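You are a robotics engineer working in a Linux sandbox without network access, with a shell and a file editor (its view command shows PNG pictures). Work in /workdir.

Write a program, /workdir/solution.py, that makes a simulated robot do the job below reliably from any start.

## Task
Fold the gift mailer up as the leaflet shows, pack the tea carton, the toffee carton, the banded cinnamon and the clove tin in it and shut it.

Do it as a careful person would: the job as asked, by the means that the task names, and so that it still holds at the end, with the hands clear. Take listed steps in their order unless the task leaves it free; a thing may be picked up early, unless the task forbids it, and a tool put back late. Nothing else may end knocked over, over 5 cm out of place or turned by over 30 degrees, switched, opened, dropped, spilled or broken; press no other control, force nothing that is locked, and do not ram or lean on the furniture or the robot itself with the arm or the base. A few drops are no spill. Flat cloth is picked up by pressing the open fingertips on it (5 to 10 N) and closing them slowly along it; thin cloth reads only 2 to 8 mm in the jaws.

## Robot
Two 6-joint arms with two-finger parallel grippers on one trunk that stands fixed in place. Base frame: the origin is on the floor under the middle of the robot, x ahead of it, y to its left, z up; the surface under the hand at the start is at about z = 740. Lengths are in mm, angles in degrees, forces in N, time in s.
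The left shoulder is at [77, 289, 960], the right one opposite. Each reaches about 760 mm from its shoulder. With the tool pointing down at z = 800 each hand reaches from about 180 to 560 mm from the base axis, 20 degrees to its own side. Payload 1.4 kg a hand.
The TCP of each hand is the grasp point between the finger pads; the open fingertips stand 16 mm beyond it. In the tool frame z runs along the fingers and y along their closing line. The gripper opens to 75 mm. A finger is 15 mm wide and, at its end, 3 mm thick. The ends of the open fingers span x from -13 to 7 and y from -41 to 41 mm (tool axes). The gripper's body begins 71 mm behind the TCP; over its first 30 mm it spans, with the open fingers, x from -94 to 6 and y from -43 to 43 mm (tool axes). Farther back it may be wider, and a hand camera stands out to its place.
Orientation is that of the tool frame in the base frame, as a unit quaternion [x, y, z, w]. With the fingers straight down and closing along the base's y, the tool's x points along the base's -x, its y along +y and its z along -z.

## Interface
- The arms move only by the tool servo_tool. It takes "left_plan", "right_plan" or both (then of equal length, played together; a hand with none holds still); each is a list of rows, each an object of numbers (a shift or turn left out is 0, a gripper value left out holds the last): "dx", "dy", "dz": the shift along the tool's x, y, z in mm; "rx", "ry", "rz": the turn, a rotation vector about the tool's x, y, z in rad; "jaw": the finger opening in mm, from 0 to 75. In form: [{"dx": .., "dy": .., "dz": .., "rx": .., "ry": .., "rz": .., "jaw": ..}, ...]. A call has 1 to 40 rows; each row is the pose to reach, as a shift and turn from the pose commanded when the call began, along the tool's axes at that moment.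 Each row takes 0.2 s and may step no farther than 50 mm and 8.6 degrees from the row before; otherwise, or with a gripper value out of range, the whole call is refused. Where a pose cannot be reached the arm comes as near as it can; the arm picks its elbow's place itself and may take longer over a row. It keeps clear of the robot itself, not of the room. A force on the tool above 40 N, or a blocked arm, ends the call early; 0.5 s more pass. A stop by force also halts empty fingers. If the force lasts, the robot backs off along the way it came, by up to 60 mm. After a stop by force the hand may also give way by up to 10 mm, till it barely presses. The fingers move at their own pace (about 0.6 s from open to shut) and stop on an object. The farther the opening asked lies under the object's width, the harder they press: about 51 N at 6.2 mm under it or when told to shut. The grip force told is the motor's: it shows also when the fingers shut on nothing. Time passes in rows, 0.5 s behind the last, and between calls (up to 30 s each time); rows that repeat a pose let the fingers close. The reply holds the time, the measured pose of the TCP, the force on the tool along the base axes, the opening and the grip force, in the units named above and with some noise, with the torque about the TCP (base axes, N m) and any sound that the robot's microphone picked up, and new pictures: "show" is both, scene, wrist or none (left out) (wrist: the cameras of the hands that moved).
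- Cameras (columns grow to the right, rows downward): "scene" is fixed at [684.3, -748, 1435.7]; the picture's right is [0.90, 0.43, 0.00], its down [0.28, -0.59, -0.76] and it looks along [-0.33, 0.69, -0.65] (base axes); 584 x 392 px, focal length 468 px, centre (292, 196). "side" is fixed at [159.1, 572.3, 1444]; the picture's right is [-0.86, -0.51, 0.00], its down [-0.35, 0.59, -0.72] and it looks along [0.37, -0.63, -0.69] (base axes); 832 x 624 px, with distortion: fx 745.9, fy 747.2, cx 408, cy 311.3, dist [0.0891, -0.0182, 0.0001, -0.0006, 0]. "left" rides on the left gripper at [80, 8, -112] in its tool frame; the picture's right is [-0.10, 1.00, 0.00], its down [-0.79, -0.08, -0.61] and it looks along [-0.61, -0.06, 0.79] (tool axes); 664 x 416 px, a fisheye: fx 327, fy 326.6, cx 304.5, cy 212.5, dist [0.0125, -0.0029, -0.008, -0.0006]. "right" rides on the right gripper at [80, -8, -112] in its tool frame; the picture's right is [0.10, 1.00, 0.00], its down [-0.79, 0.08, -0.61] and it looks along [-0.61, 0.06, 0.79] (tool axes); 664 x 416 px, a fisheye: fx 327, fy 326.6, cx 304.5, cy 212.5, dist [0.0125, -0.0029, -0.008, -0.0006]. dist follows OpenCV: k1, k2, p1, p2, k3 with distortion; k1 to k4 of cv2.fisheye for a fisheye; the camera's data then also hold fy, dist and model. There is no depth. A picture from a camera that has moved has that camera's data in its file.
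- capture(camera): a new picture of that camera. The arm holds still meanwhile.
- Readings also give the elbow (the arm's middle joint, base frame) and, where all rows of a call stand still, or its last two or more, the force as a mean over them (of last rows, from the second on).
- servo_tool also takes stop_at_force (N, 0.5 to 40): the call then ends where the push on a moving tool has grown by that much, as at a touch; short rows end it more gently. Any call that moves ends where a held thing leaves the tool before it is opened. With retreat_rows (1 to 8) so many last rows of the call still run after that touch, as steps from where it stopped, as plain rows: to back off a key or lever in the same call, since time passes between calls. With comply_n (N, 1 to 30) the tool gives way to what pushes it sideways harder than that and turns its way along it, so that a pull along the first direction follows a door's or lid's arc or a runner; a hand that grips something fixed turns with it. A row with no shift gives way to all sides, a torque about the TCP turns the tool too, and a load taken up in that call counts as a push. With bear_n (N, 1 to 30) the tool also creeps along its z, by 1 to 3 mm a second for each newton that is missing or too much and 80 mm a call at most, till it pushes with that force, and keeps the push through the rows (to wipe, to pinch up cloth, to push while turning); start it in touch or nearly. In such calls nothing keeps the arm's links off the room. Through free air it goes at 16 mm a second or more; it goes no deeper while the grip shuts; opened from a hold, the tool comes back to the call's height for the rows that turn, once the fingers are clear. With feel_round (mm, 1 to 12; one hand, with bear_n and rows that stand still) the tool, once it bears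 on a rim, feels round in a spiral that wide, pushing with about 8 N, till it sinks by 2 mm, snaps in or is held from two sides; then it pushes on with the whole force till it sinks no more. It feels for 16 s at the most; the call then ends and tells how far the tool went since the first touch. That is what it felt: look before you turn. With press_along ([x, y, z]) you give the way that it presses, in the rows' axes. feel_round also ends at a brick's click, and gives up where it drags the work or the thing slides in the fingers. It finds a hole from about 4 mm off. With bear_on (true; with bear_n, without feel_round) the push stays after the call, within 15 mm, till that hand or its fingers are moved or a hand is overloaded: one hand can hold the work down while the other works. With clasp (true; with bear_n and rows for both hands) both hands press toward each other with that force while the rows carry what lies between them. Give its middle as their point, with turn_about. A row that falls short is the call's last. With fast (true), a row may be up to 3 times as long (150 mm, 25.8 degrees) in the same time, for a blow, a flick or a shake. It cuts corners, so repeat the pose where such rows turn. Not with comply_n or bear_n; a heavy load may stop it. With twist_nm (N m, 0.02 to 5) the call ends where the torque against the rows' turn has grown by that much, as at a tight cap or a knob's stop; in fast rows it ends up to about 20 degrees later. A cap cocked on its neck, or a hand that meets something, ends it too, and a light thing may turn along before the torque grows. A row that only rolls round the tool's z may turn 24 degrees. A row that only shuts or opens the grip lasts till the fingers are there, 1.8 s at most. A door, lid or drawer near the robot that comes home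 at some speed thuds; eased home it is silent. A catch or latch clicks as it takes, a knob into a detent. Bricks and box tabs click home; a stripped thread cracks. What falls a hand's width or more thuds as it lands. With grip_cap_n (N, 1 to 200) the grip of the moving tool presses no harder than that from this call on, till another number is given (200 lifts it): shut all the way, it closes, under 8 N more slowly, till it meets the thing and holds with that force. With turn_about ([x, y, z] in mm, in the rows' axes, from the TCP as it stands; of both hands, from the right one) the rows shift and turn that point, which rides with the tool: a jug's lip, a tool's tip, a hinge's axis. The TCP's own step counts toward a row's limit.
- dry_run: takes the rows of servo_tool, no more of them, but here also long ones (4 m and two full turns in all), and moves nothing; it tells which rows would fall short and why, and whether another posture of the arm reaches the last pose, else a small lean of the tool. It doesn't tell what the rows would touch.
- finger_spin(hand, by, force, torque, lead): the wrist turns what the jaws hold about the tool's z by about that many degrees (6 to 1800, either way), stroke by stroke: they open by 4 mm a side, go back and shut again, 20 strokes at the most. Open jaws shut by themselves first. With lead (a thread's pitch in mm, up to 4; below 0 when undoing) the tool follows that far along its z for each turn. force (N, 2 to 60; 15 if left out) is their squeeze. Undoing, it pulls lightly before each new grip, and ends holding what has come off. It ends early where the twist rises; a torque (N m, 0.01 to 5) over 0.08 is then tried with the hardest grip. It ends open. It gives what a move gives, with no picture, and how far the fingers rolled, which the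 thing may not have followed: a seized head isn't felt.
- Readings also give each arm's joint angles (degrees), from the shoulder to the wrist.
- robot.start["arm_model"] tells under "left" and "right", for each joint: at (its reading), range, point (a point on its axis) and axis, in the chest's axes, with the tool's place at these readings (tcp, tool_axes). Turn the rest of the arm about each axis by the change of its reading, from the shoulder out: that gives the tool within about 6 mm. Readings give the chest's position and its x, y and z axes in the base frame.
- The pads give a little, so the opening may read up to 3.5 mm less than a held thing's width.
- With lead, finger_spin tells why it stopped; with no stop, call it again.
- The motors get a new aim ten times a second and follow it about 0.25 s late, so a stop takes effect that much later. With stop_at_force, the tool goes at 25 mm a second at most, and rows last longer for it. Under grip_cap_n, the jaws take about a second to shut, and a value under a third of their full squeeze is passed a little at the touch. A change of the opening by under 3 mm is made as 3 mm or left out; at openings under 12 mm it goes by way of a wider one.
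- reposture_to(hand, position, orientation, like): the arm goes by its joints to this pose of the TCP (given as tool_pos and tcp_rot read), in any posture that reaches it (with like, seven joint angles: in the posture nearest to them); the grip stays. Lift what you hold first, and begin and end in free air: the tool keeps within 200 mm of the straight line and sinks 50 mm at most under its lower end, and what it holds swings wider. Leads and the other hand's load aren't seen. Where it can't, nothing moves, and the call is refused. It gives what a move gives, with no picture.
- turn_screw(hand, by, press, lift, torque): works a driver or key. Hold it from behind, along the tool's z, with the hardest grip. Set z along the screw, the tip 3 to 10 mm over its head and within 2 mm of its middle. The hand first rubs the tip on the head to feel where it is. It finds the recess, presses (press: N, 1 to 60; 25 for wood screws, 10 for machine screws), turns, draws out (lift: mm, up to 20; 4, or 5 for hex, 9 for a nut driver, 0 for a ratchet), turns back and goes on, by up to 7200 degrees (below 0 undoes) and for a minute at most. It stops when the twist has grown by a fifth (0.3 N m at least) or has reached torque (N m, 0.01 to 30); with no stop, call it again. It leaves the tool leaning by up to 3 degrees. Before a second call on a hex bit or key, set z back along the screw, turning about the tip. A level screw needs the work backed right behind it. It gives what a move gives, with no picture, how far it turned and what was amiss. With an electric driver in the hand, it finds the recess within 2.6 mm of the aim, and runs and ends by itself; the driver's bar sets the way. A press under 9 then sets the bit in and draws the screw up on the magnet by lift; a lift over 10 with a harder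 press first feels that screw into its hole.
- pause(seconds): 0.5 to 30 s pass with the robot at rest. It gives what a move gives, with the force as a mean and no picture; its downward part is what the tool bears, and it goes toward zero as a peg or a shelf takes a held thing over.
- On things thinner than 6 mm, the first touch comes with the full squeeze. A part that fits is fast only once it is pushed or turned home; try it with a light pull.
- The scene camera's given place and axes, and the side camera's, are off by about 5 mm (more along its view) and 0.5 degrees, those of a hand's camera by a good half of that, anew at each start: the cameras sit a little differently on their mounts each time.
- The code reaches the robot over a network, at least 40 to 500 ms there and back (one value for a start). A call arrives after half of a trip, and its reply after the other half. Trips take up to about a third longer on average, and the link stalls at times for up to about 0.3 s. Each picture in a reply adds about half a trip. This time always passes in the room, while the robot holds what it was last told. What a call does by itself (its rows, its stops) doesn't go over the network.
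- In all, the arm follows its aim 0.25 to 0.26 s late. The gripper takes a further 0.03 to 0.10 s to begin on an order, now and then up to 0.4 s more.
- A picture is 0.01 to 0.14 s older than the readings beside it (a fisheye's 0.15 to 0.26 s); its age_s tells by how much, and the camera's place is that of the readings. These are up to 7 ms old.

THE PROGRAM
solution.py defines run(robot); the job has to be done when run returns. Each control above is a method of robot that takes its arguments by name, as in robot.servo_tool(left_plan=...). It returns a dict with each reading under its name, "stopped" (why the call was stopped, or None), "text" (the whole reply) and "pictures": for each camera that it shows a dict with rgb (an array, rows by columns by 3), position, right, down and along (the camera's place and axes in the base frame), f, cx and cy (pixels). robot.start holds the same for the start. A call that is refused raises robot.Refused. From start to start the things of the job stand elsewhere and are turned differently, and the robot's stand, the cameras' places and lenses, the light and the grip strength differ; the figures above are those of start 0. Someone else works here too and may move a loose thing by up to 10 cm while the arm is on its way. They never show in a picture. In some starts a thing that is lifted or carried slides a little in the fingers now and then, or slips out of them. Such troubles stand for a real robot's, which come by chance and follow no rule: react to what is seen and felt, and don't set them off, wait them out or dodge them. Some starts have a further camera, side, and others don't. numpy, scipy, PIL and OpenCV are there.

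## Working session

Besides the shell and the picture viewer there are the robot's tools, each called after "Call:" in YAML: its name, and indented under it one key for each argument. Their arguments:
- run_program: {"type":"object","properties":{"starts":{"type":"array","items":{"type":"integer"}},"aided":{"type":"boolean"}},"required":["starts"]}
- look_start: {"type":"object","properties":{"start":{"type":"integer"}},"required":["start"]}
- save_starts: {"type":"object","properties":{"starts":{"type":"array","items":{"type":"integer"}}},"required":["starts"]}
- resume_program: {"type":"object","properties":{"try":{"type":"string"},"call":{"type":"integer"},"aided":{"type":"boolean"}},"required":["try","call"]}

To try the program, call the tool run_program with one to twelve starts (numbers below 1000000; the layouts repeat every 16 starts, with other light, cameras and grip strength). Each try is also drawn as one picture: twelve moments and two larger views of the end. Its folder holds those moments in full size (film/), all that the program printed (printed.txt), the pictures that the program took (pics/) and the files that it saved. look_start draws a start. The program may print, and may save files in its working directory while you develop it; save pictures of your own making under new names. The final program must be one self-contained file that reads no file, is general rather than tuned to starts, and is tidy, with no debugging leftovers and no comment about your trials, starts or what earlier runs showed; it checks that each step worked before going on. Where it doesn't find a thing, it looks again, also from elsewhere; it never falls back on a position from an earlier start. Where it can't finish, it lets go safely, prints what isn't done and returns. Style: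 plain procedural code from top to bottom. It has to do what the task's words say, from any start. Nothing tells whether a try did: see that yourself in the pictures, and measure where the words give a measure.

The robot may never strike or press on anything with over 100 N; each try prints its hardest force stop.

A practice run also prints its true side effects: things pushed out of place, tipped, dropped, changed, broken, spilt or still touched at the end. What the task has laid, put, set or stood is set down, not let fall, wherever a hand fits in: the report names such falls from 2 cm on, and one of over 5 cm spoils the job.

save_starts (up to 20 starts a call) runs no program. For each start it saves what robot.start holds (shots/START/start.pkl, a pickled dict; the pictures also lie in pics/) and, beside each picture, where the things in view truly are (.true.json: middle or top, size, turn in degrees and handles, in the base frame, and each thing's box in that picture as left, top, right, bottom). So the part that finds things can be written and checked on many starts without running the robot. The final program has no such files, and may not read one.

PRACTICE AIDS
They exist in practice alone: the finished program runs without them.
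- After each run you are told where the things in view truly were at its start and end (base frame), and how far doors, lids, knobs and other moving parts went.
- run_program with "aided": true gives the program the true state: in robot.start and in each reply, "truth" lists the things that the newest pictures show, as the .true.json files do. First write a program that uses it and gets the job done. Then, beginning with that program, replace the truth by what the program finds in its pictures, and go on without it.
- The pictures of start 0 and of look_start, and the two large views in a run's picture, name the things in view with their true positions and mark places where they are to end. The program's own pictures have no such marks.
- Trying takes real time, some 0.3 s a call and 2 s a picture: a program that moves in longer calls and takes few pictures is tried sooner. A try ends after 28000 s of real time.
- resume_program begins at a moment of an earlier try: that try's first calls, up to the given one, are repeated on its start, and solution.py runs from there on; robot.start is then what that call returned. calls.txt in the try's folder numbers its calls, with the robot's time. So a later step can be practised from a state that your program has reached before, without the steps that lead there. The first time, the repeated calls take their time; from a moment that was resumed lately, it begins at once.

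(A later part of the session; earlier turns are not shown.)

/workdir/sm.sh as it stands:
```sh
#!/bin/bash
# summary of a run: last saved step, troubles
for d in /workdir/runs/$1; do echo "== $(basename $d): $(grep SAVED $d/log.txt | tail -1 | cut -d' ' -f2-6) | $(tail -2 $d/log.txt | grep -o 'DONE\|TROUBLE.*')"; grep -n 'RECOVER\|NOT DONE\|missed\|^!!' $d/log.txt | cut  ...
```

```bash
cd /workdir; cat parts/80_steps.py parts/90_run.py; cat D.py
```

```text
# --------------------------------------------------------------- the steps
# Each step returns the creases that it has worked on, with the angles it expects of them.

def inspect(robot, expected):
    """Measure the mailer from both sides; failing that, from above."""
    doubt([CREASE[crease] for crease in ("front", "back", "lid")], 2.5)
    for crease, angle in expected.items():
        assume(CREASE[crease], angle, 5)
    stand_by(robot, "left", "right")
    for hand in SIDE:
        assume(PLAY[hand], 0, JOINT_PLAY)
    views = [photograph(robot, name) for name in ("left", "right", "scene")]
    if not (fit_mailer(views, expected) or fit_mailer(views + overview(robot, -25, 25), expected)):
        raise Trouble("the mailer is not seen as it should be")
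    return views


def set_straight(robot):
    """Bring the mailer back to the work place if it has strayed."""
    shift, angle, slack = astray()
    if abs(shift[0]) < 1.5 * slack and abs(shift[1]) < 28 and abs(angle) < 7 or folded("lid") > 25:
        return
    if folded("front") < 50:
        lay_blank(robot)
    else:
        hand, yaw = nearest_hand(at(-56.5, 0, 0)), belief["values"][2] + angle
        place = at(*CENTRE) + shift - turn(Z, yaw) @ CENTRE
        hold_front(robot, hand, 0)
        assume(PLACE, (*place[:2], yaw), np.array([6, 6, 3]))
        move(robot, hand, front_hold(hand), step=8, settle=3)
        let_go(robot, hand, 45)
    inspect(robot, {})


def attempt(robot, work, expected, done):
    """Do a piece of work till the pictures show that it is done."""
    for _ in range(N.get('tries',3)):
        try:
            set_straight(robot)
            work()
            inspect(robot, expected)
        except Trouble as trouble:
            recover(robot, trouble)
            inspect(robot, {crease: folded(crease) for crease in expected})
        if done():
            return
        say('NOT DONE',expected)
    raise Trouble("could not fold: " + ", ".join(expected))


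def raise_front_edge(robot):
    def work():
        hand = "left" if belief["values"][2] > 10 else "right"
        rot = tool((0, -0.12 * SIDE[hand], -1), (0, SIDE[hand], 0))
        make_way(robot, OTHER[hand])
        peel(robot, hand, "front", (-119.2, -66, 0), rot, 44, next(squeezes))

    squeezes = iter((10, 13, 8))
    stand_by(robot, "left", "right")
    attempt(robot, work, {"front": 16}, lambda: folded("front") > 10)


def raise_side_edges(robot):
    for hand, side in SIDE.items():
        crease, squeezes = f"{hand} inner", iter((7, 10, 7))
        attempt(robot, lambda: peel(robot, hand, crease, (0, 233.7 * side, 0),
                                    side_tool(hand, 0, 0.08), 52, next(squeezes)),
                {crease: 21}, lambda: folded(crease) > 12)


def raise_front(robot):
    for hand in SIDE:
        doubt(CREASE[f"{hand} front ear"], 1)

    def work():
        fold_front(robot)
        for hand in SIDE:
            assume(CREASE[f"{hand} front ear"], -15, 4)

    attempt(robot, work, {"front": 85}, lambda: folded("front") > 74)


def raise_back(robot):
    def work():
        if folded("back") < 14:
            crease_back(robot)
        else:
            hold_base(robot)
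        fold_back(robot)
        doubt(CREASE["front"], 5)
        assume(CREASE["left inner"], 14, 5)
        for hand in SIDE:
            assume(CREASE[f"{hand} back ear"], -16, 4)

    attempt(robot, work, {"back": 88}, lambda: folded("back") > 76)


def turn_ears_in(robot):
    for hand in SIDE:
        ears = {f"{hand} {wall} ear": wall for wall in ("back", "front")}

        def work():
            hold_front(robot, OTHER[hand])
            if folded("back") < 84 and folded(f"{hand} back ear") < 76:
                stand_lid_up(robot, hand)
            for ear, wall in ears.items():
                if folded(ear) < 76:
                    fold_ear(robot, hand, wall)
            stand_by(robot, hand)
            let_go(robot, OTHER[hand], 45)
            doubt([CREASE["front"], CREASE["back"]], 7)

        attempt(robot, work, dict.fromkeys(ears, 90), lambda: min(map(folded, ears)) >= 76)


def roll_sides(robot):
    for hand in ("right", "left"):
        side = [f"{hand} {part}" for part in ("outer", "top", "inner")]

        def work():
            hold_front(robot, OTHER[hand])
            if folded("back") < 85:
                stand_lid_up(robot, hand)
            if sum(map(folded, side)) < 235:
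                roll_side(robot, hand)
            seat_tabs(robot, hand)
            stand_by(robot, hand)
            let_go(robot, OTHER[hand], 45)

        sounds.clear()
        attempt(robot, work, dict.fromkeys(side, 90), lambda: "click" in sounds)
        assume([CREASE[crease] for crease in (*side, f"{hand} front ear", f"{hand} back ear")], 90, 0.5)
        save(hand + 'side')


def pack_goods(robot):
    for name in PACKING:
        for _ in range(6):
            try:
                set_straight(robot)
                make_ready(robot, name)
                pack(robot, nearest_hand(room[name]), name)
                break
            except Trouble as trouble:
                lost_at = where(nearest_hand(room[name]))[0]
                recover(robot, trouble)
                views = inspect(robot, {})
                if fell_inside(views, name, lost_at):
                    break
                search(robot, [name], views)
                say('   found',name,local(room[name][:3]),room[name][3])
        else:
            raise Trouble(f"the {name} could not be packed")
        inspect(robot, {})
        goods()


def turn_flaps_in(robot):
    for hand in SIDE:
        def work():
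            hold_front(robot, OTHER[hand])
            fold_wing(robot, hand)
            stand_by(robot, hand)
            let_go(robot, OTHER[hand], 45)

        attempt(robot, work, {f"{hand} wing": 92}, lambda: folded(f"{hand} wing") > 82)

    def work():
        hold_front(robot, "left")
        crease_tuck(robot)
        stand_by(robot, "right")
        let_go(robot, "left", 45)

    attempt(robot, work, {"tuck": 41}, lambda: folded("tuck") > 30)


def shut(robot):
    attempt(robot, lambda: shut_lid(robot), {"lid": 90, "tuck": 90}, lambda: folded("lid") > 83)


def clear_table(robot):
    search(robot, list(GOODS), survey(robot))
    room["middle"] = work_place()
    say('goal',room['middle'])
    for name in sorted(GOODS, key=lambda name: room[name][0]):
        make_ready(robot, name)


STEPS = [clear_table, lay_blank, raise_front_edge, raise_front, raise_side_edges, raise_back,
         turn_ears_in, roll_sides, pack_goods, turn_flaps_in, shut]


def run(robot):
    start_belief()
    arms.update({hand: {"jaw": 75, "unsure": False} for hand in SIDE})
    note_readings(robot.start)
    for hand in SIDE:
        rest_where_read(hand)
    for number, step in enumerate(STEPS):
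        try:
            step(robot)
        except (Trouble, robot.Refused) as trouble:
            recover(robot, trouble)
            print("not done:", ", ".join(left.__name__.replace("_", " ") for left in STEPS[number:]))
            return
    print("done")
# dev harness: wraps the robot, logs, checks clearances, saves state
import glob,pickle,signal,time,os
for _f in sorted(glob.glob('/workdir/parts/[0-8]*.py')):exec(compile(open(_f).read(),_f,'exec'))
from scipy.ndimage import distance_transform_edt
from scipy.spatial import cKDTree
np.set_printoptions(precision=1,suppress=True,linewidth=200)
LOG=open('log.txt','w');T={};N={'calls':0,'pics':0,'clock':0}
def say(*a):print(*a,file=LOG,flush=True)
ALIAS={'front':'front wall','back':'back wall','tuck':'tuck flap','outer':'outer wall','top':'wall top','inner':'inner wall','wing':'lid wing'}
def tname(n):return 'gift mailer '+' '.join(n.split()[:-1]+[ALIAS.get(n.split()[-1],n.split()[-1])])
def short(n):return n if ' ' not in n else ''.join(w[0] for w in n.split())
def truth(est=False):
    if 'gift mailer' not in T:return 'est '+str(belief['values'][:3])+' '.join(f"{short(n)}={belief['values'][i]:.0f}" for n,i in CREASE.items() if abs(belief['values'][i])>1.5)
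    m=T['gift mailer'];v=belief['values']
    s=f"[{m['centre'][0]:.0f} {m['centre'][1]:.0f} {wrap(m['yaw']+90):.0f}"+(f" t{m['tilt']}" if m['tilt'] else '')+']'+(str(v[:3]) if est else '')
    b=T.get(tname('back'))
    for n in('left back ear','right back ear'):
        t=T.get(tname(n))
        if t and t['n']==N['calls'] and not(b and b['n']==N['calls']) and t['centre'][2]>745:
            p=turn(Z,-wrap(m['yaw']+90))@(np.array(t['centre'])-m['centre']);o=(np.sin(np.radians(t['now']))*26);c=np.array([56.5-p[0],p[2]])
            b=T[tname('back')]=dict(n=N['calls'],now=wrap(180-np.degrees(np.arctan2(c[1],c[0])+np.arctan2(o,30.5))))
    for n,i in CREASE.items():
        t=T.get(tname(n))
        if t and (abs(t['now'])>1.5 or est and abs(v[i])>1.5):s+=f" {short(n)}={t['now']:.0f}"+('' if t['n']==N['calls'] else '?')+(f"/{v[i]:.0f}" if est else '')
    return s
def local(p):return turn(Z,-belief['values'][2])@(p-at(0,0,0))
def push(h,pt=TIP):
    a=arms[h];p,R,ps,ax=forward(h,a['read']);J=np.cross(ax,p+R@pt-ps)/1000;w=1/(FRICTION*STIFFNESS)
    return turn(Z,-belief['values'][2])@np.linalg.lstsq(J*w[:,None],(a['sent']-a['read']-.7*a['way']*FRICTION)*STIFFNESS*w,rcond=None)[0]
def rep(tag,h=None,pt=TIP):
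    say(tag,*([h[0],local(where(h,pt)[0]),'F',push(h,pt),'w',arms[h]['width'],N.get(h+'gf')] if h else []),truth())
DIST=[distance_transform_edt(np.pad(BLANK[::2,::2]!=k,100,constant_values=True)).astype(np.float32) for k in range(len(NAMES))]
def cloud(h,q,jaw):
    P=[]
    for d in np.arange(0,88,7.):
        x0=np.interp(d,[0,56,66,87],[-8,-55,-85,-94]);t=np.interp(d,[0,25,76,87],[2.5,5,24,5])
        for x in np.linspace(x0,6,int((6-x0)/10)+2):
            P+=[(x,s*(jaw/2+y),16-d,0,d>20) for s in(1,-1) for y in(0,t)]
    P+=[(x,y,z,0,2) for x in np.linspace(-94,6,9) for y in np.linspace(-43,43,8) for z in(-71,-101)]
    P+=[(-44,0,z,33,2) for z in(-110,-130,-150,-170)]+[(90,8*SIDE[h],-122,22,3)]+[(x,0,-135,7,3) for x in(0,20,40,60)]+[(x,y,-106,4,2) for x in(-60,-44,-28) for y in(-47,47)]
    P=np.array(P,float);p,R,ps,ax,_=true_tool(h,q,belief['values']);W=np.c_[p+P[:,:3]@R.T,P[:,3:]]
    for a,b,r in((5,3,36),(3,2,32)):W=np.r_[W,[np.r_[ps[a]+(ps[b]-ps[a])*t,r,4] for t in np.linspace(0,1,5 if a==5 else 9)]]
    f=unit(np.cross(ax[3],ps[4]-ps[3]))*SIDE[h]*-1*(1 if h=='right' else -1)
    f=f*np.sign(f@forward(h,np.r_[q[:4],90,0])[1][:,0])*-1
    for t in(45,65,85):
        for a in range(0,360,45):W=np.r_[W,[np.r_[ps[4]+f*t+26*(np.cos(a/57.3)*ax[3]+np.sin(a/57.3)*np.cross(f,ax[3])),5,5]]]
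    return W
PART=['tip','finger','body','cam','arm','motor']
def clearance(h,q,jaw,values=None):
    W=cloud(h,q,jaw);W=W[W[:,4]>0];rots,sh=panel_frames(belief['values'] if values is None else values);out=[]
    for k,n in enumerate(NAMES):
        f=(W[:,:3]-sh[k])@rots[k];c=np.clip(np.round(f[:,:2]+400),0,799).astype(int)
        d=np.hypot(DIST[k][c[:,1],c[:,0]],f[:,2])-W[:,3]-1.4;i=d.argmin();out.append((d[i],PART[int(W[i,4])],n))
    d=W[:,2]-W[:,3]-TABLE;i=d.argmin();out.append((d[i],PART[int(W[i,4])],'table'))
    d=np.hypot(np.maximum(W[:,0]-130,0),np.maximum(np.abs(W[:,2]-878)-15,0))-W[:,3];i=d.argmin();out.append((d[i],PART[int(W[i,4])],'plate'))
    return out
def apart(ql,qr):
    a,b=cloud('left',ql,arms['left']['jaw']),cloud('right',qr,arms['right']['jaw'])
    return (np.linalg.norm(a[:,None,:3]-b[None,:,:3],axis=2)-a[:,None,3]-b[None,:,3]).min()
class Wrap:
    def __init__(s,r):s.r=r;s.start=r.start;s.Refused=r.Refused;s.note(r.start)
    def note(s,r):
        N['clock']=r.get('clock',N['clock']);N.update({h+'gf':r[h+'_grasp_force'] for h in SIDE if h+'_grasp_force' in r})
        for t in r.get('truth',[]):T[t['name']]=dict(t,n=N['calls'])
        return r
    def __getattr__(s,k):
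        def f(**kw):
            r=getattr(s.r,k)(**kw);N['calls']+=1
            big={h[0]:(r[h+'_force'],np.round(arms[h]['force']).tolist()) for h in SIDE if h+'_force' in r and np.linalg.norm(r[h+'_force'])>N.get('big',32)}
            if big:say('      force',k[:5],big)
            if 'left the tool' in (r['stopped'] or ''):say('   (lost)')
            elif r['stopped'] or 'short' in r['text']:say('!!',k,r['stopped'],' | '.join(l for l in r['text'].split('\n') if not l.startswith(('left_','right_','chest','clock')))[:500])
            if 'short' in r['text']:
                import traceback;say('   in',[f.name for f in traceback.extract_stack()[-7:-1]],*[(h,'sent',arms[h]['sent'],'plan',arms[h]['planned'],'read',r.get(h+'_joint angles'),kw[h+'_plan'][0]) for h in SIDE if h+'_plan' in kw])
            for l in r['text'].split('\n'):
                if 'sound' in l or 'click' in l or 'heard' in l:say('   ~~',l[:200])
            if r['stopped'] and 'left the tool' not in r['stopped']:
                for h in SIDE:
                    if h+'_joint angles' in r:
                        q=np.delete(np.array(r[h+'_joint angles'],float),2);p,R=true_tool(h,q,belief['values'])[:2];say('   at',h,local(p+R@TIP),'q',q,'F',r[h+'_force'],[(round(c[0]),)+c[1:] for c in sorted(clearance(h,q,arms[h]['width']))[:3]])
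            return s.note(r)
        return f
def begin(robot,state=None,limit=900):
    signal.alarm(limit)
    if state:
        st=pickle.load(open(state if state[0]=='/' else glob.glob(f'/workdir/runs/{state}.pkl')[0],'rb'))
        arms.update(st[0]);belief.update(st[1]);T.update(st[2]);N.update(st[3])
        if len(st)>4 and 'room' in globals():room.update(st[4])
    robot=Wrap(robot)
    for a in arms.values():a.setdefault('unsure',False)
    if not state:
        start_belief()
        for h in SIDE:arms[h]=dict(jaw=75.,unsure=False)
        note_readings(robot.start)
        for h in SIDE:rest_where_read(h)
    return robot
def save(name):
    pickle.dump((arms,belief,T,N,globals().get('room',{})),open(name+'.pkl','wb'));say('SAVED',name,'call',N['calls'],'t',N['clock'],truth(True))
def overlay(view,reach=3):
    v=belief['values'];cam=true_camera(view,v);im=(255*(view['rgb'][...,::-1]/255.)**.8).astype(np.uint8).copy()
    pn,p,a,fr=visible_edges(v,cam[0])
    for q in project(view,cam,p):cv2.circle(im,tuple(np.int32(q*4+.5)),2,(0,0,255),-1,shift=2)
    pn,p,a,ms,ns,sc=match_edges(view,v,reach)
    for q,m in zip(project(view,cam,p),ms*sc):cv2.circle(im,tuple(np.int32(q*4+.5)),3,(0,255,0) if abs(m)<1.2 else (0,255,255),-1,shift=2)
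    return im
_fit=fit_views
def fit_views(views,*a,**k):
    st=pickle.dumps((belief,arms,T));r=_fit(views,*a,**k)
    for v in views:
        if 'id' not in v:
            N['pics']+=1;v['id']=N['pics']
            pickle.dump(({k:w for k,w in v.items() if k not in('hue','light','card','table','kind')},st),open(f"v{v['id']:03d}.pk",'wb'))
        cv2.imwrite(f"o{v['id']:03d}_{v['name']}.jpg",overlay(v))
    say('  fit',[f"{v['id']}{v['name'][:2]}" for v in views],r[0],round(r[1],2),f'mis {misfit(views):.3f}',truth(True));return r
def from_truth():
    m=T['gift mailer'];assume(PLACE,[*m['centre'][:2],wrap(m['yaw']+90)],np.array([3,3,1]))

_move=move
def move(robot,hand,*a,**k):
    _move(robot,hand,*a,**k)
    if N.get('verbose',1):rep('   mv '+str(local(a[-1][0])),hand,k.get('point',TIP))
def jd(h):
    a=arms[h];say('      dq',h[0],np.round(a['sent']-a['read']-.7*a['way']*FRICTION,2),'tau',np.round(100*(a['sent']-a['read']-.7*a['way']*FRICTION)*STIFFNESS),'q',a['read'])

def peek(robot,cam,tag=''):
    v=photograph(robot,cam);rep(tag,cam if cam in SIDE else None);return v
def tell(*names):
    for n,i in CREASE.items():
        t=T.get(tname(n))
        if t and t['n']>=N['calls']-3 and (not names or n in names or short(n) in names):assume(i,t['now'],2.)

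def dbg(robot,h,tag,out):
    if not N.get('dbg'):return
    photograph(robot,h);R=where(h)[1]
    say(tag,'in',local(where(h,fingertip(R,-out,arms[h]['width']))[0]),'out',local(where(h,fingertip(R,out,arms[h]['width']))[0]),'w',arms[h]['width'],'F',push(h),truth())

def goods():say('   goods',{n[:3]:(local(np.array(T[n]['centre'])).round().astype(int).tolist(),round(wrap(T[n]['yaw']-belief['values'][2],180)),T[n]['tilt']) for n in GOODS if n in T})
def play(robot,state=None,first=None,last=None,limit=3000,verbose=0,dbg=0,**opts):
    robot=begin(robot,state,limit);N.pop('tries',0);N.update(opts);N['verbose']=verbose;N['dbg']=dbg
    names=[s.__name__ for s in STEPS]
    try:
        for s in STEPS[names.index(first) if first else 0:names.index(last)+1 if last else None]:
            s(robot);save(s.__name__)
        say('DONE')
    except Trouble as e:
        say('TROUBLE',e);photograph(robot,'scene');say(truth(True))
```

```bash
cd /workdir; ./sm.sh '090_*' 200; grep -h 'after' runs/090_start*/printed.txt | cut -c1-200
```

```text
== 090_start53: after call 549 t 1288.4 | DONE
38:RECOVER the fingers slipped off the left inner wall
59:!! servo_tool None left hand out of reach, approached as far as the arm can: row 1 (row 1: the arm can't take that pose from this posture; short by 0.0 mm and 3.0 degrees) | left joints allow a tur
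96:!! servo_tool None right hand out of reach, approached as far as the arm can: row 1 (row 1: the arm can't take that pose from this posture; short by 0.0 mm and 3.0 degrees) | right joints allow a t
== 090_start55: after call 523 t 1197.4 | DONE
91:!! servo_tool None left hand out of reach, approached as far as the arm can: row 1 (row 1: the arm can't take that pose from this posture; short by 0.0 mm and 3.0 degrees) | left joints allow a tur
95:!! servo_tool None left hand out of reach, approached as far as the arm can: row 1 (row 1: the arm can't take that pose from this posture; short by 0.0 mm and 3.0 degrees) | left joints allow a tur
== 090_start56: rightside call 305 t 792.3 | TROUBLE could not fold: left outer, left top, left inner
60:!! servo_tool stopped in row 5 (left hand): the force on the tool passed its limit at 40 N (the readings are from after the stop); the commanded pose is now the measured one left joints allow a tur
63:!! servo_tool None right hand out of reach, approached as far as the arm can: row 1 (row 1: the arm can't take that pose from this posture; short by 0.0 mm and 3.0 degrees) | right joints allow a t
71:NOT DONE {'left outer': 90, 'left top': 90, 'left inner': 90}
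73:!! servo_tool stopped in row 7 (left hand): the arm was blocked; the commanded pose is now the measured one left joints allow a turn about the tool's z of: [140.0, -90.0] | stops so far: 2, the har
76:!! servo_tool stopped in row 5 (left hand): the arm was blocked; the commanded pose is now the measured one left joints allow a turn about the tool's z of: [140.0, -90.0] | right joints allow a tur
79:RECOVER a move ended early (stopped in row 5 (left hand): the arm was blocked; the commanded pose is now the measured one)
83:NOT DONE {'left outer': 90, 'left top': 90, 'left inner': 90}
90:NOT DONE {'left outer': 90, 'left top': 90, 'left inner': 90}
== 090_start57: after call 573 t 1349.8 | DONE
62:!! servo_tool stopped in row 2 (left hand): the force on the tool passed its limit at 40 N (the readings are from after the stop); the commanded pose is now the measured one left joints allow a tur
101:!! servo_tool None left hand out of reach, approached as far as the arm can: row 1 (row 1: the arm can't take that pose from this posture; short by 0.0 mm and 4.0 degrees) | left joints allow a tu
105:!! servo_tool None left hand out of reach, approached as far as the arm can: row 1 (row 1: the arm can't take that pose from this posture; short by 0.0 mm and 3.0 degrees) | left joints allow a tu
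== 090_start58: after call 580 t 1423.5 | DONE
34:RECOVER the fingers slipped off the front wall
36:NOT DONE {'front': 16}
66:!! servo_tool stopped in row 2 (right hand): the force on the tool passed its limit at 40 N (the readings are from after the stop); the commanded pose is now the measured one right joints allow a t
111:!! servo_tool None left hand out of reach, approached as far as the arm can: row 1 (row 1: the arm can't take that pose from this posture; short by 0.0 mm and 3.0 degrees) | left joints allow a tu
== 090_start60: after call 599 t 1666.6 | DONE
22:RECOVER the fingers slipped off the front wall
24:NOT DONE {'front': 16}
39:!! servo_tool stopped in row 13 (right hand): the force on the tool passed its limit at 40 N (the readings are from after the stop); the commanded pose is now the measured one right joints allow a 
43:RECOVER the fingers slipped off the right inner wall
45:NOT DONE {'right inner': 21}
69:!! servo_tool stopped in row 5 (left hand): the force on the tool passed its limit at 40 N (the readings are from after the stop); the commanded pose is now the measured one left joints allow a tur
72:!! servo_tool stopped in row 7 (left hand): the force on the tool passed its limit at 40 N (the readings are from after the stop); the commanded pose is now the measured one left joints allow a tur
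75:RECOVER a move ended early (stopped in row 7 (left hand): the force on the tool passed its limit at 40 N (the readings are from after the stop); the commanded pose is now the measured one)
77:NOT DONE {'left outer': 90, 'left top': 90, 'left inner': 90}
== 090_start61: after call 578 t 1300.1 | DONE
31:RECOVER the right fingers missed the card
32:!! servo_tool None left hand out of reach, approached as far as the arm can: row 1 (row 1: the arm can't take that pose from this posture; short by 0.0 mm and 3.0 degrees) | left joints allow a tur
35:NOT DONE {'front': 85}
66:!! servo_tool None left hand out of reach, approached as far as the arm can: row 1 (row 1: the arm can't take that pose from this posture; short by 0.0 mm and 3.0 degrees) | left joints allow a tur
== 090_start62: after call 517 t 1185.8 | DONE
== 090_start63: after call 541 t 1321.1 | DONE
trouble: a move ended early (stopped in row 7 (left hand): the force on the tool passed its limit at 40 N (the readings are from after the stop); the commanded pose is now the measured one)
```

```bash
cd /workdir; for s in 56 57 58 60; do echo "=== $s"; grep -n -A3 -B3 'stopped in row' runs/090_start$s/log.txt | cut -c1-230 | head -42; done; grep -H 'after' runs/090_start*/log.txt | sed 's/^runs.090_//' | grep -o '^start[0-9]*\|after[0-9]* \| lid=[-0-9?]*' | tr '\n' ' '
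```

```text
=== 56
57-  fit ['64le', '65ri', '66sc'] 943 0.45 mis 0.001 [397 1 0][394.1  -0.1   0.3] front=91?/90 back=88/90 lid=-0?/-2 lfe=93/93 lbe=89/91 li=13/12 rfe=90/92 rbe=90?/88 ro=90/92 rt=89/89 ri=90/89
58-SAVED rightside call 305 t 792.3 [397 1 0][394.1  -0.1   0.3] front=91?/90 back=88/90 lid=-0?/-2 lfe=93/93 lbe=89/91 li=13/12 rfe=90/90 rbe=90?/90 ro=90/90 rt=89/90 ri=90/90
59-  fit ['67le'] 376 0.56 mis 0.002 [395 0 0][392.6  -1.   -0.3] front=91/89 back=88/90 lid=-0/-2 lfe=93/93 lbe=89?/90 li=13?/12 rfe=90/90 rbe=90/90 ro=90/90 rt=89/90 ri=90/90
60:!! servo_tool stopped in row 5 (left hand): the force on the tool passed its limit at 40 N (the readings are from after the stop); the commanded pose is now the measured one left joints allow a turn about the tool's z of: [140.
61-   at left [  3.4 233.   11.3] q [-16.4  40.7 138.5 -29.4  32.9  12.5] F [1.0, 0.7, 0.7] [(13, 'finger', 'left inner'), (16, 'finger', 'table'), (73, 'finger', 'left top')]
62-   at right [-57.  -45.5  44.3] q [ 28.   23.5 130.1   0.6  48.5 -53.1] F [-0.3, -0.9, -0.1] [(-1, 'finger', 'front'), (13, 'finger', 'right inner'), (13, 'finger', 'right top')]
63-!! servo_tool None right hand out of reach, approached as far as the arm can: row 1 (row 1: the arm can't take that pose from this posture; short by 0.0 mm and 3.0 degrees) | right joints allow a turn about the tool's z of: [18
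--
70-   rescan {'left top': np.float64(-4.000124098948181), 'left inner': np.float64(93.41882345743791)}
71-NOT DONE {'left outer': 90, 'left top': 90, 'left inner': 90}
72-  fit ['71le'] 299 0.69 mis 0.002 [402 -4 -3][399.9  -4.3  -3.5] front=90/91 back=89/90 lid=-0/-2 lfe=89/93 lbe=89?/90 lo=51?/51 lt=57?/11 li=58?/108 rfe=90/90 rbe=90/90 ro=90/90 rt=89/90 ri=91/90
73:!! servo_tool stopped in row 7 (left hand): the arm was blocked; the commanded pose is now the measured one left joints allow a turn about the tool's z of: [140.0, -90.0] | stops so far: 2, the hardest at 40 N | stopped in row 
74-   at left [88.5 67.1 79.9] q [ 37.3  29.6 129.2 -40.3 115.3  23.8] F [-0.9, 0.2, 2.3] [(-2, 'cam', 'front'), (-1, 'finger', 'lid'), (0, 'finger', 'tuck')]
75-   at right [-34.  -57.5  42.1] q [ 26.9  23.3 130.7  -4.1  55.1 -47.2] F [-0.4, -0.7, 0.7] [(4, 'finger', 'right inner'), (5, 'finger', 'front'), (5, 'finger', 'right top')]
76:!! servo_tool stopped in row 5 (left hand): the arm was blocked; the commanded pose is now the measured one left joints allow a turn about the tool's z of: [140.0, -90.0] | right joints allow a turn about the tool's z of: [170.
77-   at left [87.  74.9 83.4] q [ 36.9  28.6 130.9 -41.8 116.   23.4] F [0.3, 0.5, 3.5] [(-1, 'finger', 'tuck'), (-1, 'cam', 'front'), (-1, 'finger', 'lid')]
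78-   at right [-32.6 -57.3  42. ] q [ 26.9  23.4 130.6  -4.2  55.2 -47.8] F [0.9, 0.2, -0.3] [(4, 'finger', 'right inner'), (5, 'finger', 'right top'), (6, 'finger', 'front')]
79:RECOVER a move ended early (stopped in row 5 (left hand): the arm was blocked; the commanded pose is now the measured one)
80-  fit ['72le', '73ri', '74sc'] 779 0.57 mis 0.002 [429 -18 -8][423.7 -18.3  -7.9] front=88?/89 back=90/91 lfe=90?/93 lbe=89?/90 lo=54?/53 lt=32/6 li=63/102 rfe=90/90 rbe=90/90 ro=90/90 rt=89/90 ri=91/90
81-   rescan {'left top': np.float64(-9.495835145278054), 'left inner': np.float64(86.93530441021994)}
82-  fit ['72le', '73ri', '74sc'] 789 0.57 mis 0.002 [429 -18 -8][423.3 -17.4  -7.8] front=88?/89 back=90/91 lfe=90?/93 lbe=89?/90 lo=54?/57 lt=32/-4 li=63/93 rfe=90/90 rbe=90/90 ro=90/90 rt=89/90 ri=91/90
=== 57
59-  fit ['64le', '65ri', '66sc'] 1030 0.48 mis 0.001 [385 -1 1][383.1  -1.8   0.7] front=91?/90 back=87/89 lfe=93/93 lbe=89/90 li=13/12 rfe=90/92 rbe=90?/89 ro=90/91 rt=85/90 ri=95/89
60-SAVED rightside call 321 t 800.7 [385 -1 1][383.1  -1.8   0.7] front=91?/90 back=87/89 lfe=93/93 lbe=89/90 li=13/12 rfe=90/90 rbe=90?/90 ro=90/90 rt=85/90 ri=95/90
61-  fit ['67le'] 359 0.59 mis 0.002 [384 -1 0][381.7  -2.5   0.5] front=91/90 back=88/89 lid=-0/-2 lfe=93/93 lbe=89?/90 li=13?/12 rfe=90/90 rbe=90/90 ro=90/90 rt=85/90 ri=95/90
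62:!! servo_tool stopped in row 2 (left hand): the force on the tool passed its limit at 40 N (the readings are from after the stop); the commanded pose is now the measured one left joints allow a turn about the tool's z of: [150.
63-   at left [ 31.1 100.7  20.9] q [ 40.   28.3 135.2 -24.2 117.8  30.1] F [-0.9, -0.9, -0.2] [(2, 'finger', 'left front ear'), (5, 'finger', 'left back ear'), (19, 'finger', 'left wing')]
64-   at right [-53.7 -48.3  42. ] q [ 30.   21.3 133.8  -3.4  51.9 -54.8] F [1.0, -0.6, 0.3] [(0, 'finger', 'front'), (9, 'finger', 'right inner'), (10, 'finger', 'right top')]
65-   ~~ heard: click, click
=== 58
63-SAVED turn_ears_in call 305 t 815.0 [395 -7 3][391.   -9.9   3. ] front=84?/86 back=74/77 lfe=93/94 lbe=86/88 li=13/12 rfe=93/90 rbe=89/89 ri=22/23
64-  fit ['66ri'] 356 0.37 mis 0.001 [393 -7 3][389.2  -9.8   3.1] front=90/89 back=76/77 lfe=93/94 lbe=86/88 li=13/12 rfe=93/92 rbe=89?/89 ri=22?/23
65-  fit ['67ri'] 366 0.42 mis 0.001 [393 -7 3][389.7  -9.5   2.9] front=90/89 back=89/91 lfe=93/94 lbe=86/88 li=13/12 rfe=93/92 rbe=89?/90 ri=22?/23
66:!! servo_tool stopped in row 2 (right hand): the force on the tool passed its limit at 40 N (the readings are from after the stop); the commanded pose is now the measured one right joints allow a turn about the tool's z of: [90
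67-   at left [-54.5  46.7  44.1] q [ 31.5  22.3 132.3  -6.2  53.6 -45.7] F [0.9, 0.3, 0.6] [(0, 'finger', 'front'), (15, 'finger', 'left front ear'), (33, 'motor', 'tuck')]
68-   at right [  29.7 -100.5   19. ] q [ 35.6  28.9 134.9 -26.5 111.9  22.8] F [-1.7, -1.4, 3.3] [(3, 'finger', 'right front ear'), (5, 'finger', 'right back ear'), (15, 'finger', 'right wing')]
69-   ~~ heard: click, click
=== 60
36-  fit ['29le', '30ri', '31sc'] 1199 0.24 mis 0.002 [412 13 -1][415.   14.5  -1.1] front=84?/85 lfe=-1/-5 li=21/21 rfe=-1/-15
37-  fit ['32ri'] 347 0.36 mis 0.010 [412 13 -1][414.3  14.9  -0.9] front=84/85 lfe=-1/-5 li=21/21 rfe=-1/-15
38-shut r [  -3.6 -199.7   -0.3] F [ -0.1   0.2 -19. ] w 69.5 4.9 [412 11 -1] front=84 li=21
39:!! servo_tool stopped in row 13 (right hand): the force on the tool passed its limit at 40 N (the readings are from after the stop); the commanded pose is now the measured one right joints allow a turn about the tool's z of: [8
40-   at left [-30.7 208.6 216. ] q [-10.5  17.7  99.6  61.7  40.4  -4.7] F [0.2, -0.5, -0.2] [(173, 'finger', 'left inner'), (177, 'cam', 'plate'), (181, 'finger', 'left front ear')]
41-   at right [  -6.2 -199.6   27.4] q [ 30.2  56.3  75.7  66.3 122.9  38.1] F [2.6, 0.9, 0.6] [(18, 'finger', 'right outer'), (21, 'finger', 'table'), (21, 'finger', 'right top')]
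42-rolled r [  -3.4 -181.5   20.2] F [  0.6   1.2 -17.2] w 49.4 0.1 [412 14 -1] front=83 li=21 ri=8
--
66-  fit ['60le', '61ri', '62sc'] 1048 0.39 mis 0.001 [393 0 2][395.8   1.5   2.5] front=90?/88 back=88/89 lid=-1?/-2 lfe=93/92 lbe=87/90 li=13/12 rfe=90/92 rbe=90?/86 ro=90/90 rt=82/90 ri=97/90
67-SAVED rightside call 341 t 996.2 [393 0 2][395.8   1.5   2.5] front=90?/88 back=88/89 lid=-1?/-2 lfe=93/92 lbe=87/90 li=13/12 rfe=90/90 rbe=90?/90 ro=90/90 rt=82/90 ri=97/90
68-  fit ['63le'] 415 0.56 mis 0.002 [390 0 2][393.9   0.9   2.3] front=90/89 back=88/89 lid=-1/-2 lfe=93/92 lbe=87?/90 li=13?/12 rfe=90/90 rbe=90/90 ro=90/90 rt=82/90 ri=97/90
69:!! servo_tool stopped in row 5 (left hand): the force on the tool passed its limit at 40 N (the readings are from after the stop); the commanded pose is now the measured one left joints allow a turn about the tool's z of: [140.
70-   at left [  3.9 241.3   9.5] q [-18.2  41.1 139.6 -27.9  33.3  15.5] F [0.4, 0.5, 0.4] [(14, 'finger', 'table'), (19, 'finger', 'left inner'), (80, 'finger', 'left top')]
71-   at right [-55.5 -43.8  42.9] q [ 27.6  24.9 128.1   5.2  49.9 -51.5] F [-0.4, 0.8, 0.5] [(-1, 'finger', 'front'), (13, 'finger', 'right inner'), (14, 'finger', 'right top')]
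72:!! servo_tool stopped in row 7 (left hand): the force on the tool passed its limit at 40 N (the readings are from after the stop); the commanded pose is now the measured one left joints allow a turn about the tool's z of: [150.
73-   at left [  8.8 231.5   7.1] q [-15.4  41.1 142.2 -36.2  37.   21.3] F [-0.2, 0.8, -1.0] [(9, 'finger', 'left inner'), (12, 'finger', 'table'), (69, 'finger', 'left top')]
74-   at right [-54.8 -43.5  43.2] q [ 27.5  25.  127.9   5.3  49.7 -51.5] F [0.2, -0.1, 0.3] [(0, 'finger', 'front'), (13, 'finger', 'right inner'), (14, 'finger', 'right top')]
75:RECOVER a move ended early (stopped in row 7 (left hand): the force on the tool passed its limit at 40 N (the readings are from after the stop); the commanded pose is now the measured one)
76-  fit ['64le', '65ri', '66sc'] 1016 0.37 mis 0.001 [392 0 2][394.8   1.9   2.5] front=90?/89 back=88/89 lfe=93/92 lbe=87/90 lt=1/3 li=19/15 rfe=90/90 rbe=90?/90 ro=90/90 rt=82/90 ri=97/90
77-NOT DONE {'left outer': 90, 'left top': 90, 'left inner': 90}
78-  fit ['67le'] 397 0.48 mis 0.001 [390 0 2][394.3   1.4   2.2] front=91/89 back=88/89 lid=-1/-2 lfe=92/92 lbe=87?/90 lt=1?/3 li=19?/15 rfe=90/90 rbe=90/90 ro=90/90 rt=82/90 ri=97/90
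start53 after0   lid=91? start53 after30   lid=91? start53 after   lid=91? start55 after0   lid=91? start55 after30   lid=91? start55 after   lid=91? start56 after  after  start57 after  after  start57 after0   lid=90? start57 after30   lid=90? start57 after   lid=90? start58 after  after  start58 after0   lid=92? start58 after30   lid=92? start58 after   lid=92? start60 after  after  start60 after  after  start60 after  after  start60 after  start60 after0   lid=88? start60 after30   lid=88? start60 after   lid=88? start61 after0   lid=88? start61 after30   lid=88? start61 after   lid=88? start62 after0   lid=89? start62 after30   lid=89? start62 after   lid=89? start63 after0   lid=91? start63 after30   lid=91? start63 after   lid=91? 
```

```bash
cd /workdir; ls runs/090_start56/ runs/090_start56/pics | head -150 | tr '\n' ' '; cat show.py; sed -n 300,345p runs/090_start56/calls.txt | cut -c1-200
```

```text
runs/090_start56/: calls.txt clear_table.pkl film film.png lay_blank.pkl log.txt o001_scene.jpg o002_side.jpg o003_left.jpg o004_right.jpg o005_left.jpg o006_right.jpg o007_left.jpg o008_left.jpg o009_right.jpg o010_scene.jpg o011_right.jpg o012_left.jpg o013_right.jpg o014_scene.jpg o015_left.jpg o016_left.jpg o017_right.jpg o018_scene.jpg o019_right.jpg o020_left.jpg o021_right.jpg o022_scene.jpg o023_left.jpg o024_left.jpg o025_right.jpg o026_scene.jpg o027_left.jpg o028_right.jpg o029_left.jpg o030_right.jpg o031_scene.jpg o032_left.jpg o033_left.jpg o034_right.jpg o035_scene.jpg o036_left.jpg o037_left.jpg o038_right.jpg o039_scene.jpg o040_right.jpg o041_left.jpg o042_right.jpg o043_scene.jpg o044_left.jpg o045_right.jpg o046_left.jpg o047_right.jpg o048_scene.jpg o049_right.jpg o050_left.jpg o051_right.jpg o052_scene.jpg o053_left.jpg o054_left.jpg o055_right.jpg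 o056_scene.jpg o057_right.jpg o058_right.jpg o059_left.jpg o060_right.jpg o061_scene.jpg o062_right.jpg o063_right.jpg o064_left.jpg o065_right.jpg o066_scene.jpg o067_left.jpg o068_left.jpg o069_right.jpg o070_scene.jpg o071_left.jpg o072_left.jpg o073_right.jpg o074_scene.jpg o075_right.jpg o076_left.jpg o077_right.jpg o078_scene.jpg o079_left.jpg o080_left.jpg o081_right.jpg o082_scene.jpg pics printed.txt raise_back.pkl raise_front.pkl raise_front_edge.pkl raise_side_edges.pkl rightside.pkl solution.py turn_ears_in.pkl v001.pk v002.pk v003.pk v004.pk v005.pk v006.pk v007.pk v008.pk v009.pk v010.pk v011.pk v012.pk v013.pk v014.pk v015.pk v016.pk v017.pk v018.pk v019.pk v020.pk v021.pk v022.pk v023.pk v024.pk v025.pk v026.pk v027.pk v028.pk v029.pk v030.pk v031.pk v032.pk v033.pk v034.pk v035.pk v036.pk v037.pk v038.pk v039.pk v040.pk v041.pk v042.pk v043.pk v044.pk v045.pk v046.pk v047.pk v048.pk v049.pk v050.pk v051.pk v052.pk import sys,glob,cv2,numpy as np
# usage: show.py RUN(or -1) cols name...   names: pics ids or film ids (f03)
d=sorted(glob.glob('/workdir/runs/*'))[int(sys.argv[1])] if sys.argv[1][0]=='-' else glob.glob(f'/workdir/runs/{sys.argv[1]}*')[0]
cols=int(sys.argv[2]);fs=[]
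allp=sorted(glob.glob(d+'/pics/*.png'))
for n in sys.argv[3:]:
    if n[0]=='f':fs+=sorted(glob.glob(d+f'/film/{n[1:]}*.png'))
    elif n[0]=='L':fs+=allp[-int(n[1:]):]
    elif n[0]=='D':fs+=sorted(glob.glob(d+f'/{n[1:]}*.jpg'))
    else:fs+=sorted(glob.glob(d+f'/pics/{n}*.png'))
W=min(664,1992//cols);H=W*416//664;ims=[]
for f in fs:
    im=cv2.imread(f);k=min(W/im.shape[1],H/im.shape[0]);im=cv2.resize(im,None,fx=k,fy=k,interpolation=cv2.INTER_AREA);im=(255*(im/255.)**.8).astype(np.uint8)
    c=np.zeros((H,W,3),np.uint8);c[:im.shape[0],:im.shape[1]]=im[:H,:W];cv2.putText(c,f.split('/')[-1][:-4],(3,14),0,.5,(0,255,255),1);ims.append(c)
while len(ims)%cols:ims.append(ims[0]*0)
cv2.imwrite('/tmp/g.png',np.vstack([np.hstack(ims[i:i+cols]) for i in range(0,len(ims),cols)]))
300 785.5 s servo_tool
301 787.3 s servo_tool
302 792.3 s servo_tool
303 792.6 s capture
304 793.0 s capture
305 793.4 s capture
306 799.9 s servo_tool
307 802.3 s servo_tool
308 805.5 s servo_tool
309 806.9 s servo_tool
310 809.0 s servo_tool
311 809.3 s capture
312 812.0 s servo_tool
313 813.8 s servo_tool
314 818.5 s servo_tool
315 820.0 s servo_tool
316 821.5 s servo_tool
317 823.0 s servo_tool
318 824.5 s servo_tool
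319 825.9 s servo_tool
320 827.3 s servo_tool
321 828.7 s servo_tool
322 830.1 s servo_tool
323 831.8 s servo_tool
324 833.4 s servo_tool
325 834.8 s servo_tool
326 836.5 s servo_tool
327 838.3 s servo_tool
328 840.7 s servo_tool
329 842.9 s servo_tool
330 844.9 s servo_tool
331 847.0 s servo_tool
332 850.4 s servo_tool
333 853.0 s servo_tool
334 855.0 s servo_tool
335 856.9 s servo_tool
336 860.7 s servo_tool
337 863.5 s servo_tool
338 865.5 s servo_tool
339 867.5 s servo_tool
340 871.1 s servo_tool
341 872.5 s servo_tool
342 874.5 s servo_tool
343 876.1 s servo_tool
344 879.6 s servo_tool
345 882.0 s servo_tool
```

```bash
cd /workdir; ls runs/090_start56/pics | tail -22 | tr '\n' ' '; ls runs/090_start56/film | tr '\n' ' '; sed -n 306,400p runs/090_start56/calls.txt | awk '{printf "%s %s %s; ", $1,$2,substr($4,1,5)}'; python show.py 090_start56 3 Do067 Do068 Do069 Do071 Do072 Do073
```

```text
436_right.json 436_right.png 437_scene.json 437_scene.png 443_right.json 443_right.png 449_left.json 449_left.png 450_right.json 450_right.png 451_scene.json 451_scene.png 457_left.json 457_left.png 495_left.json 495_left.png 496_right.json 496_right.png 497_scene.json 497_scene.png 498_scene.json 498_scene.png 00_0s.png 01_47s.png 02_97s.png 03_150s.png 04_226s.png 05_350s.png 06_531s.png 07_613s.png 08_744s.png 09_882s.png 10_1008s.png 11_1109s.png 306 799.9 servo; 307 802.3 servo; 308 805.5 servo; 309 806.9 servo; 310 809.0 servo; 311 809.3 captu; 312 812.0 servo; 313 813.8 servo; 314 818.5 servo; 315 820.0 servo; 316 821.5 servo; 317 823.0 servo; 318 824.5 servo; 319 825.9 servo; 320 827.3 servo; 321 828.7 servo; 322 830.1 servo; 323 831.8 servo; 324 833.4 servo; 325 834.8 servo; 326 836.5 servo; 327 838.3 servo; 328 840.7 servo; 329 842.9 servo; 330 844.9 servo; 331 847.0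 servo; 332 850.4 servo; 333 853.0 servo; 334 855.0 servo; 335 856.9 servo; 336 860.7 servo; 337 863.5 servo; 338 865.5 servo; 339 867.5 servo; 340 871.1 servo; 341 872.5 servo; 342 874.5 servo; 343 876.1 servo; 344 879.6 servo; 345 882.0 servo; 346 883.7 servo; 347 885.5 servo; 348 887.3 servo; 349 892.3 servo; 350 893.5 repos; 351 893.8 captu; 352 894.2 captu; 353 894.6 captu; 354 904.8 servo; 355 907.1 servo; 356 910.5 servo; 357 911.9 servo; 358 914.1 servo; 359 914.4 captu; 360 917.0 servo; 361 921.8 servo; 362 923.3 servo; 363 924.3 servo; 364 925.8 servo; 365 927.4 servo; 366 928.7 servo; 367 929.9 servo; 368 931.3 servo; 369 932.7 servo; 370 934.3 servo; 371 935.9 servo; 372 938.0 servo; 373 939.5 servo; 374 941.3 servo; 375 943.7 servo; 376 946.4 servo; 377 948.6 servo; 378 950.0 servo; 379 952.2 servo; 380 954.4 servo; 381 958.0 servo; 382 959.0 repos; 383 960.4 servo; 384 962.6 servo; 385 965.2 servo; 386 969.8 servo; 387 970.8 repos; 388 974.2 servo; 389 974.5 captu; 390 975.0 captu; 391 975.4 captu; 392 984.5 servo; 393 986.9 servo; 394 990.3 servo; 395 991.7 servo; 396 992.9 servo; 397 993.2 captu; 398 995.9 servo; 399 997.4 servo; 400 999.6 servo; 
```

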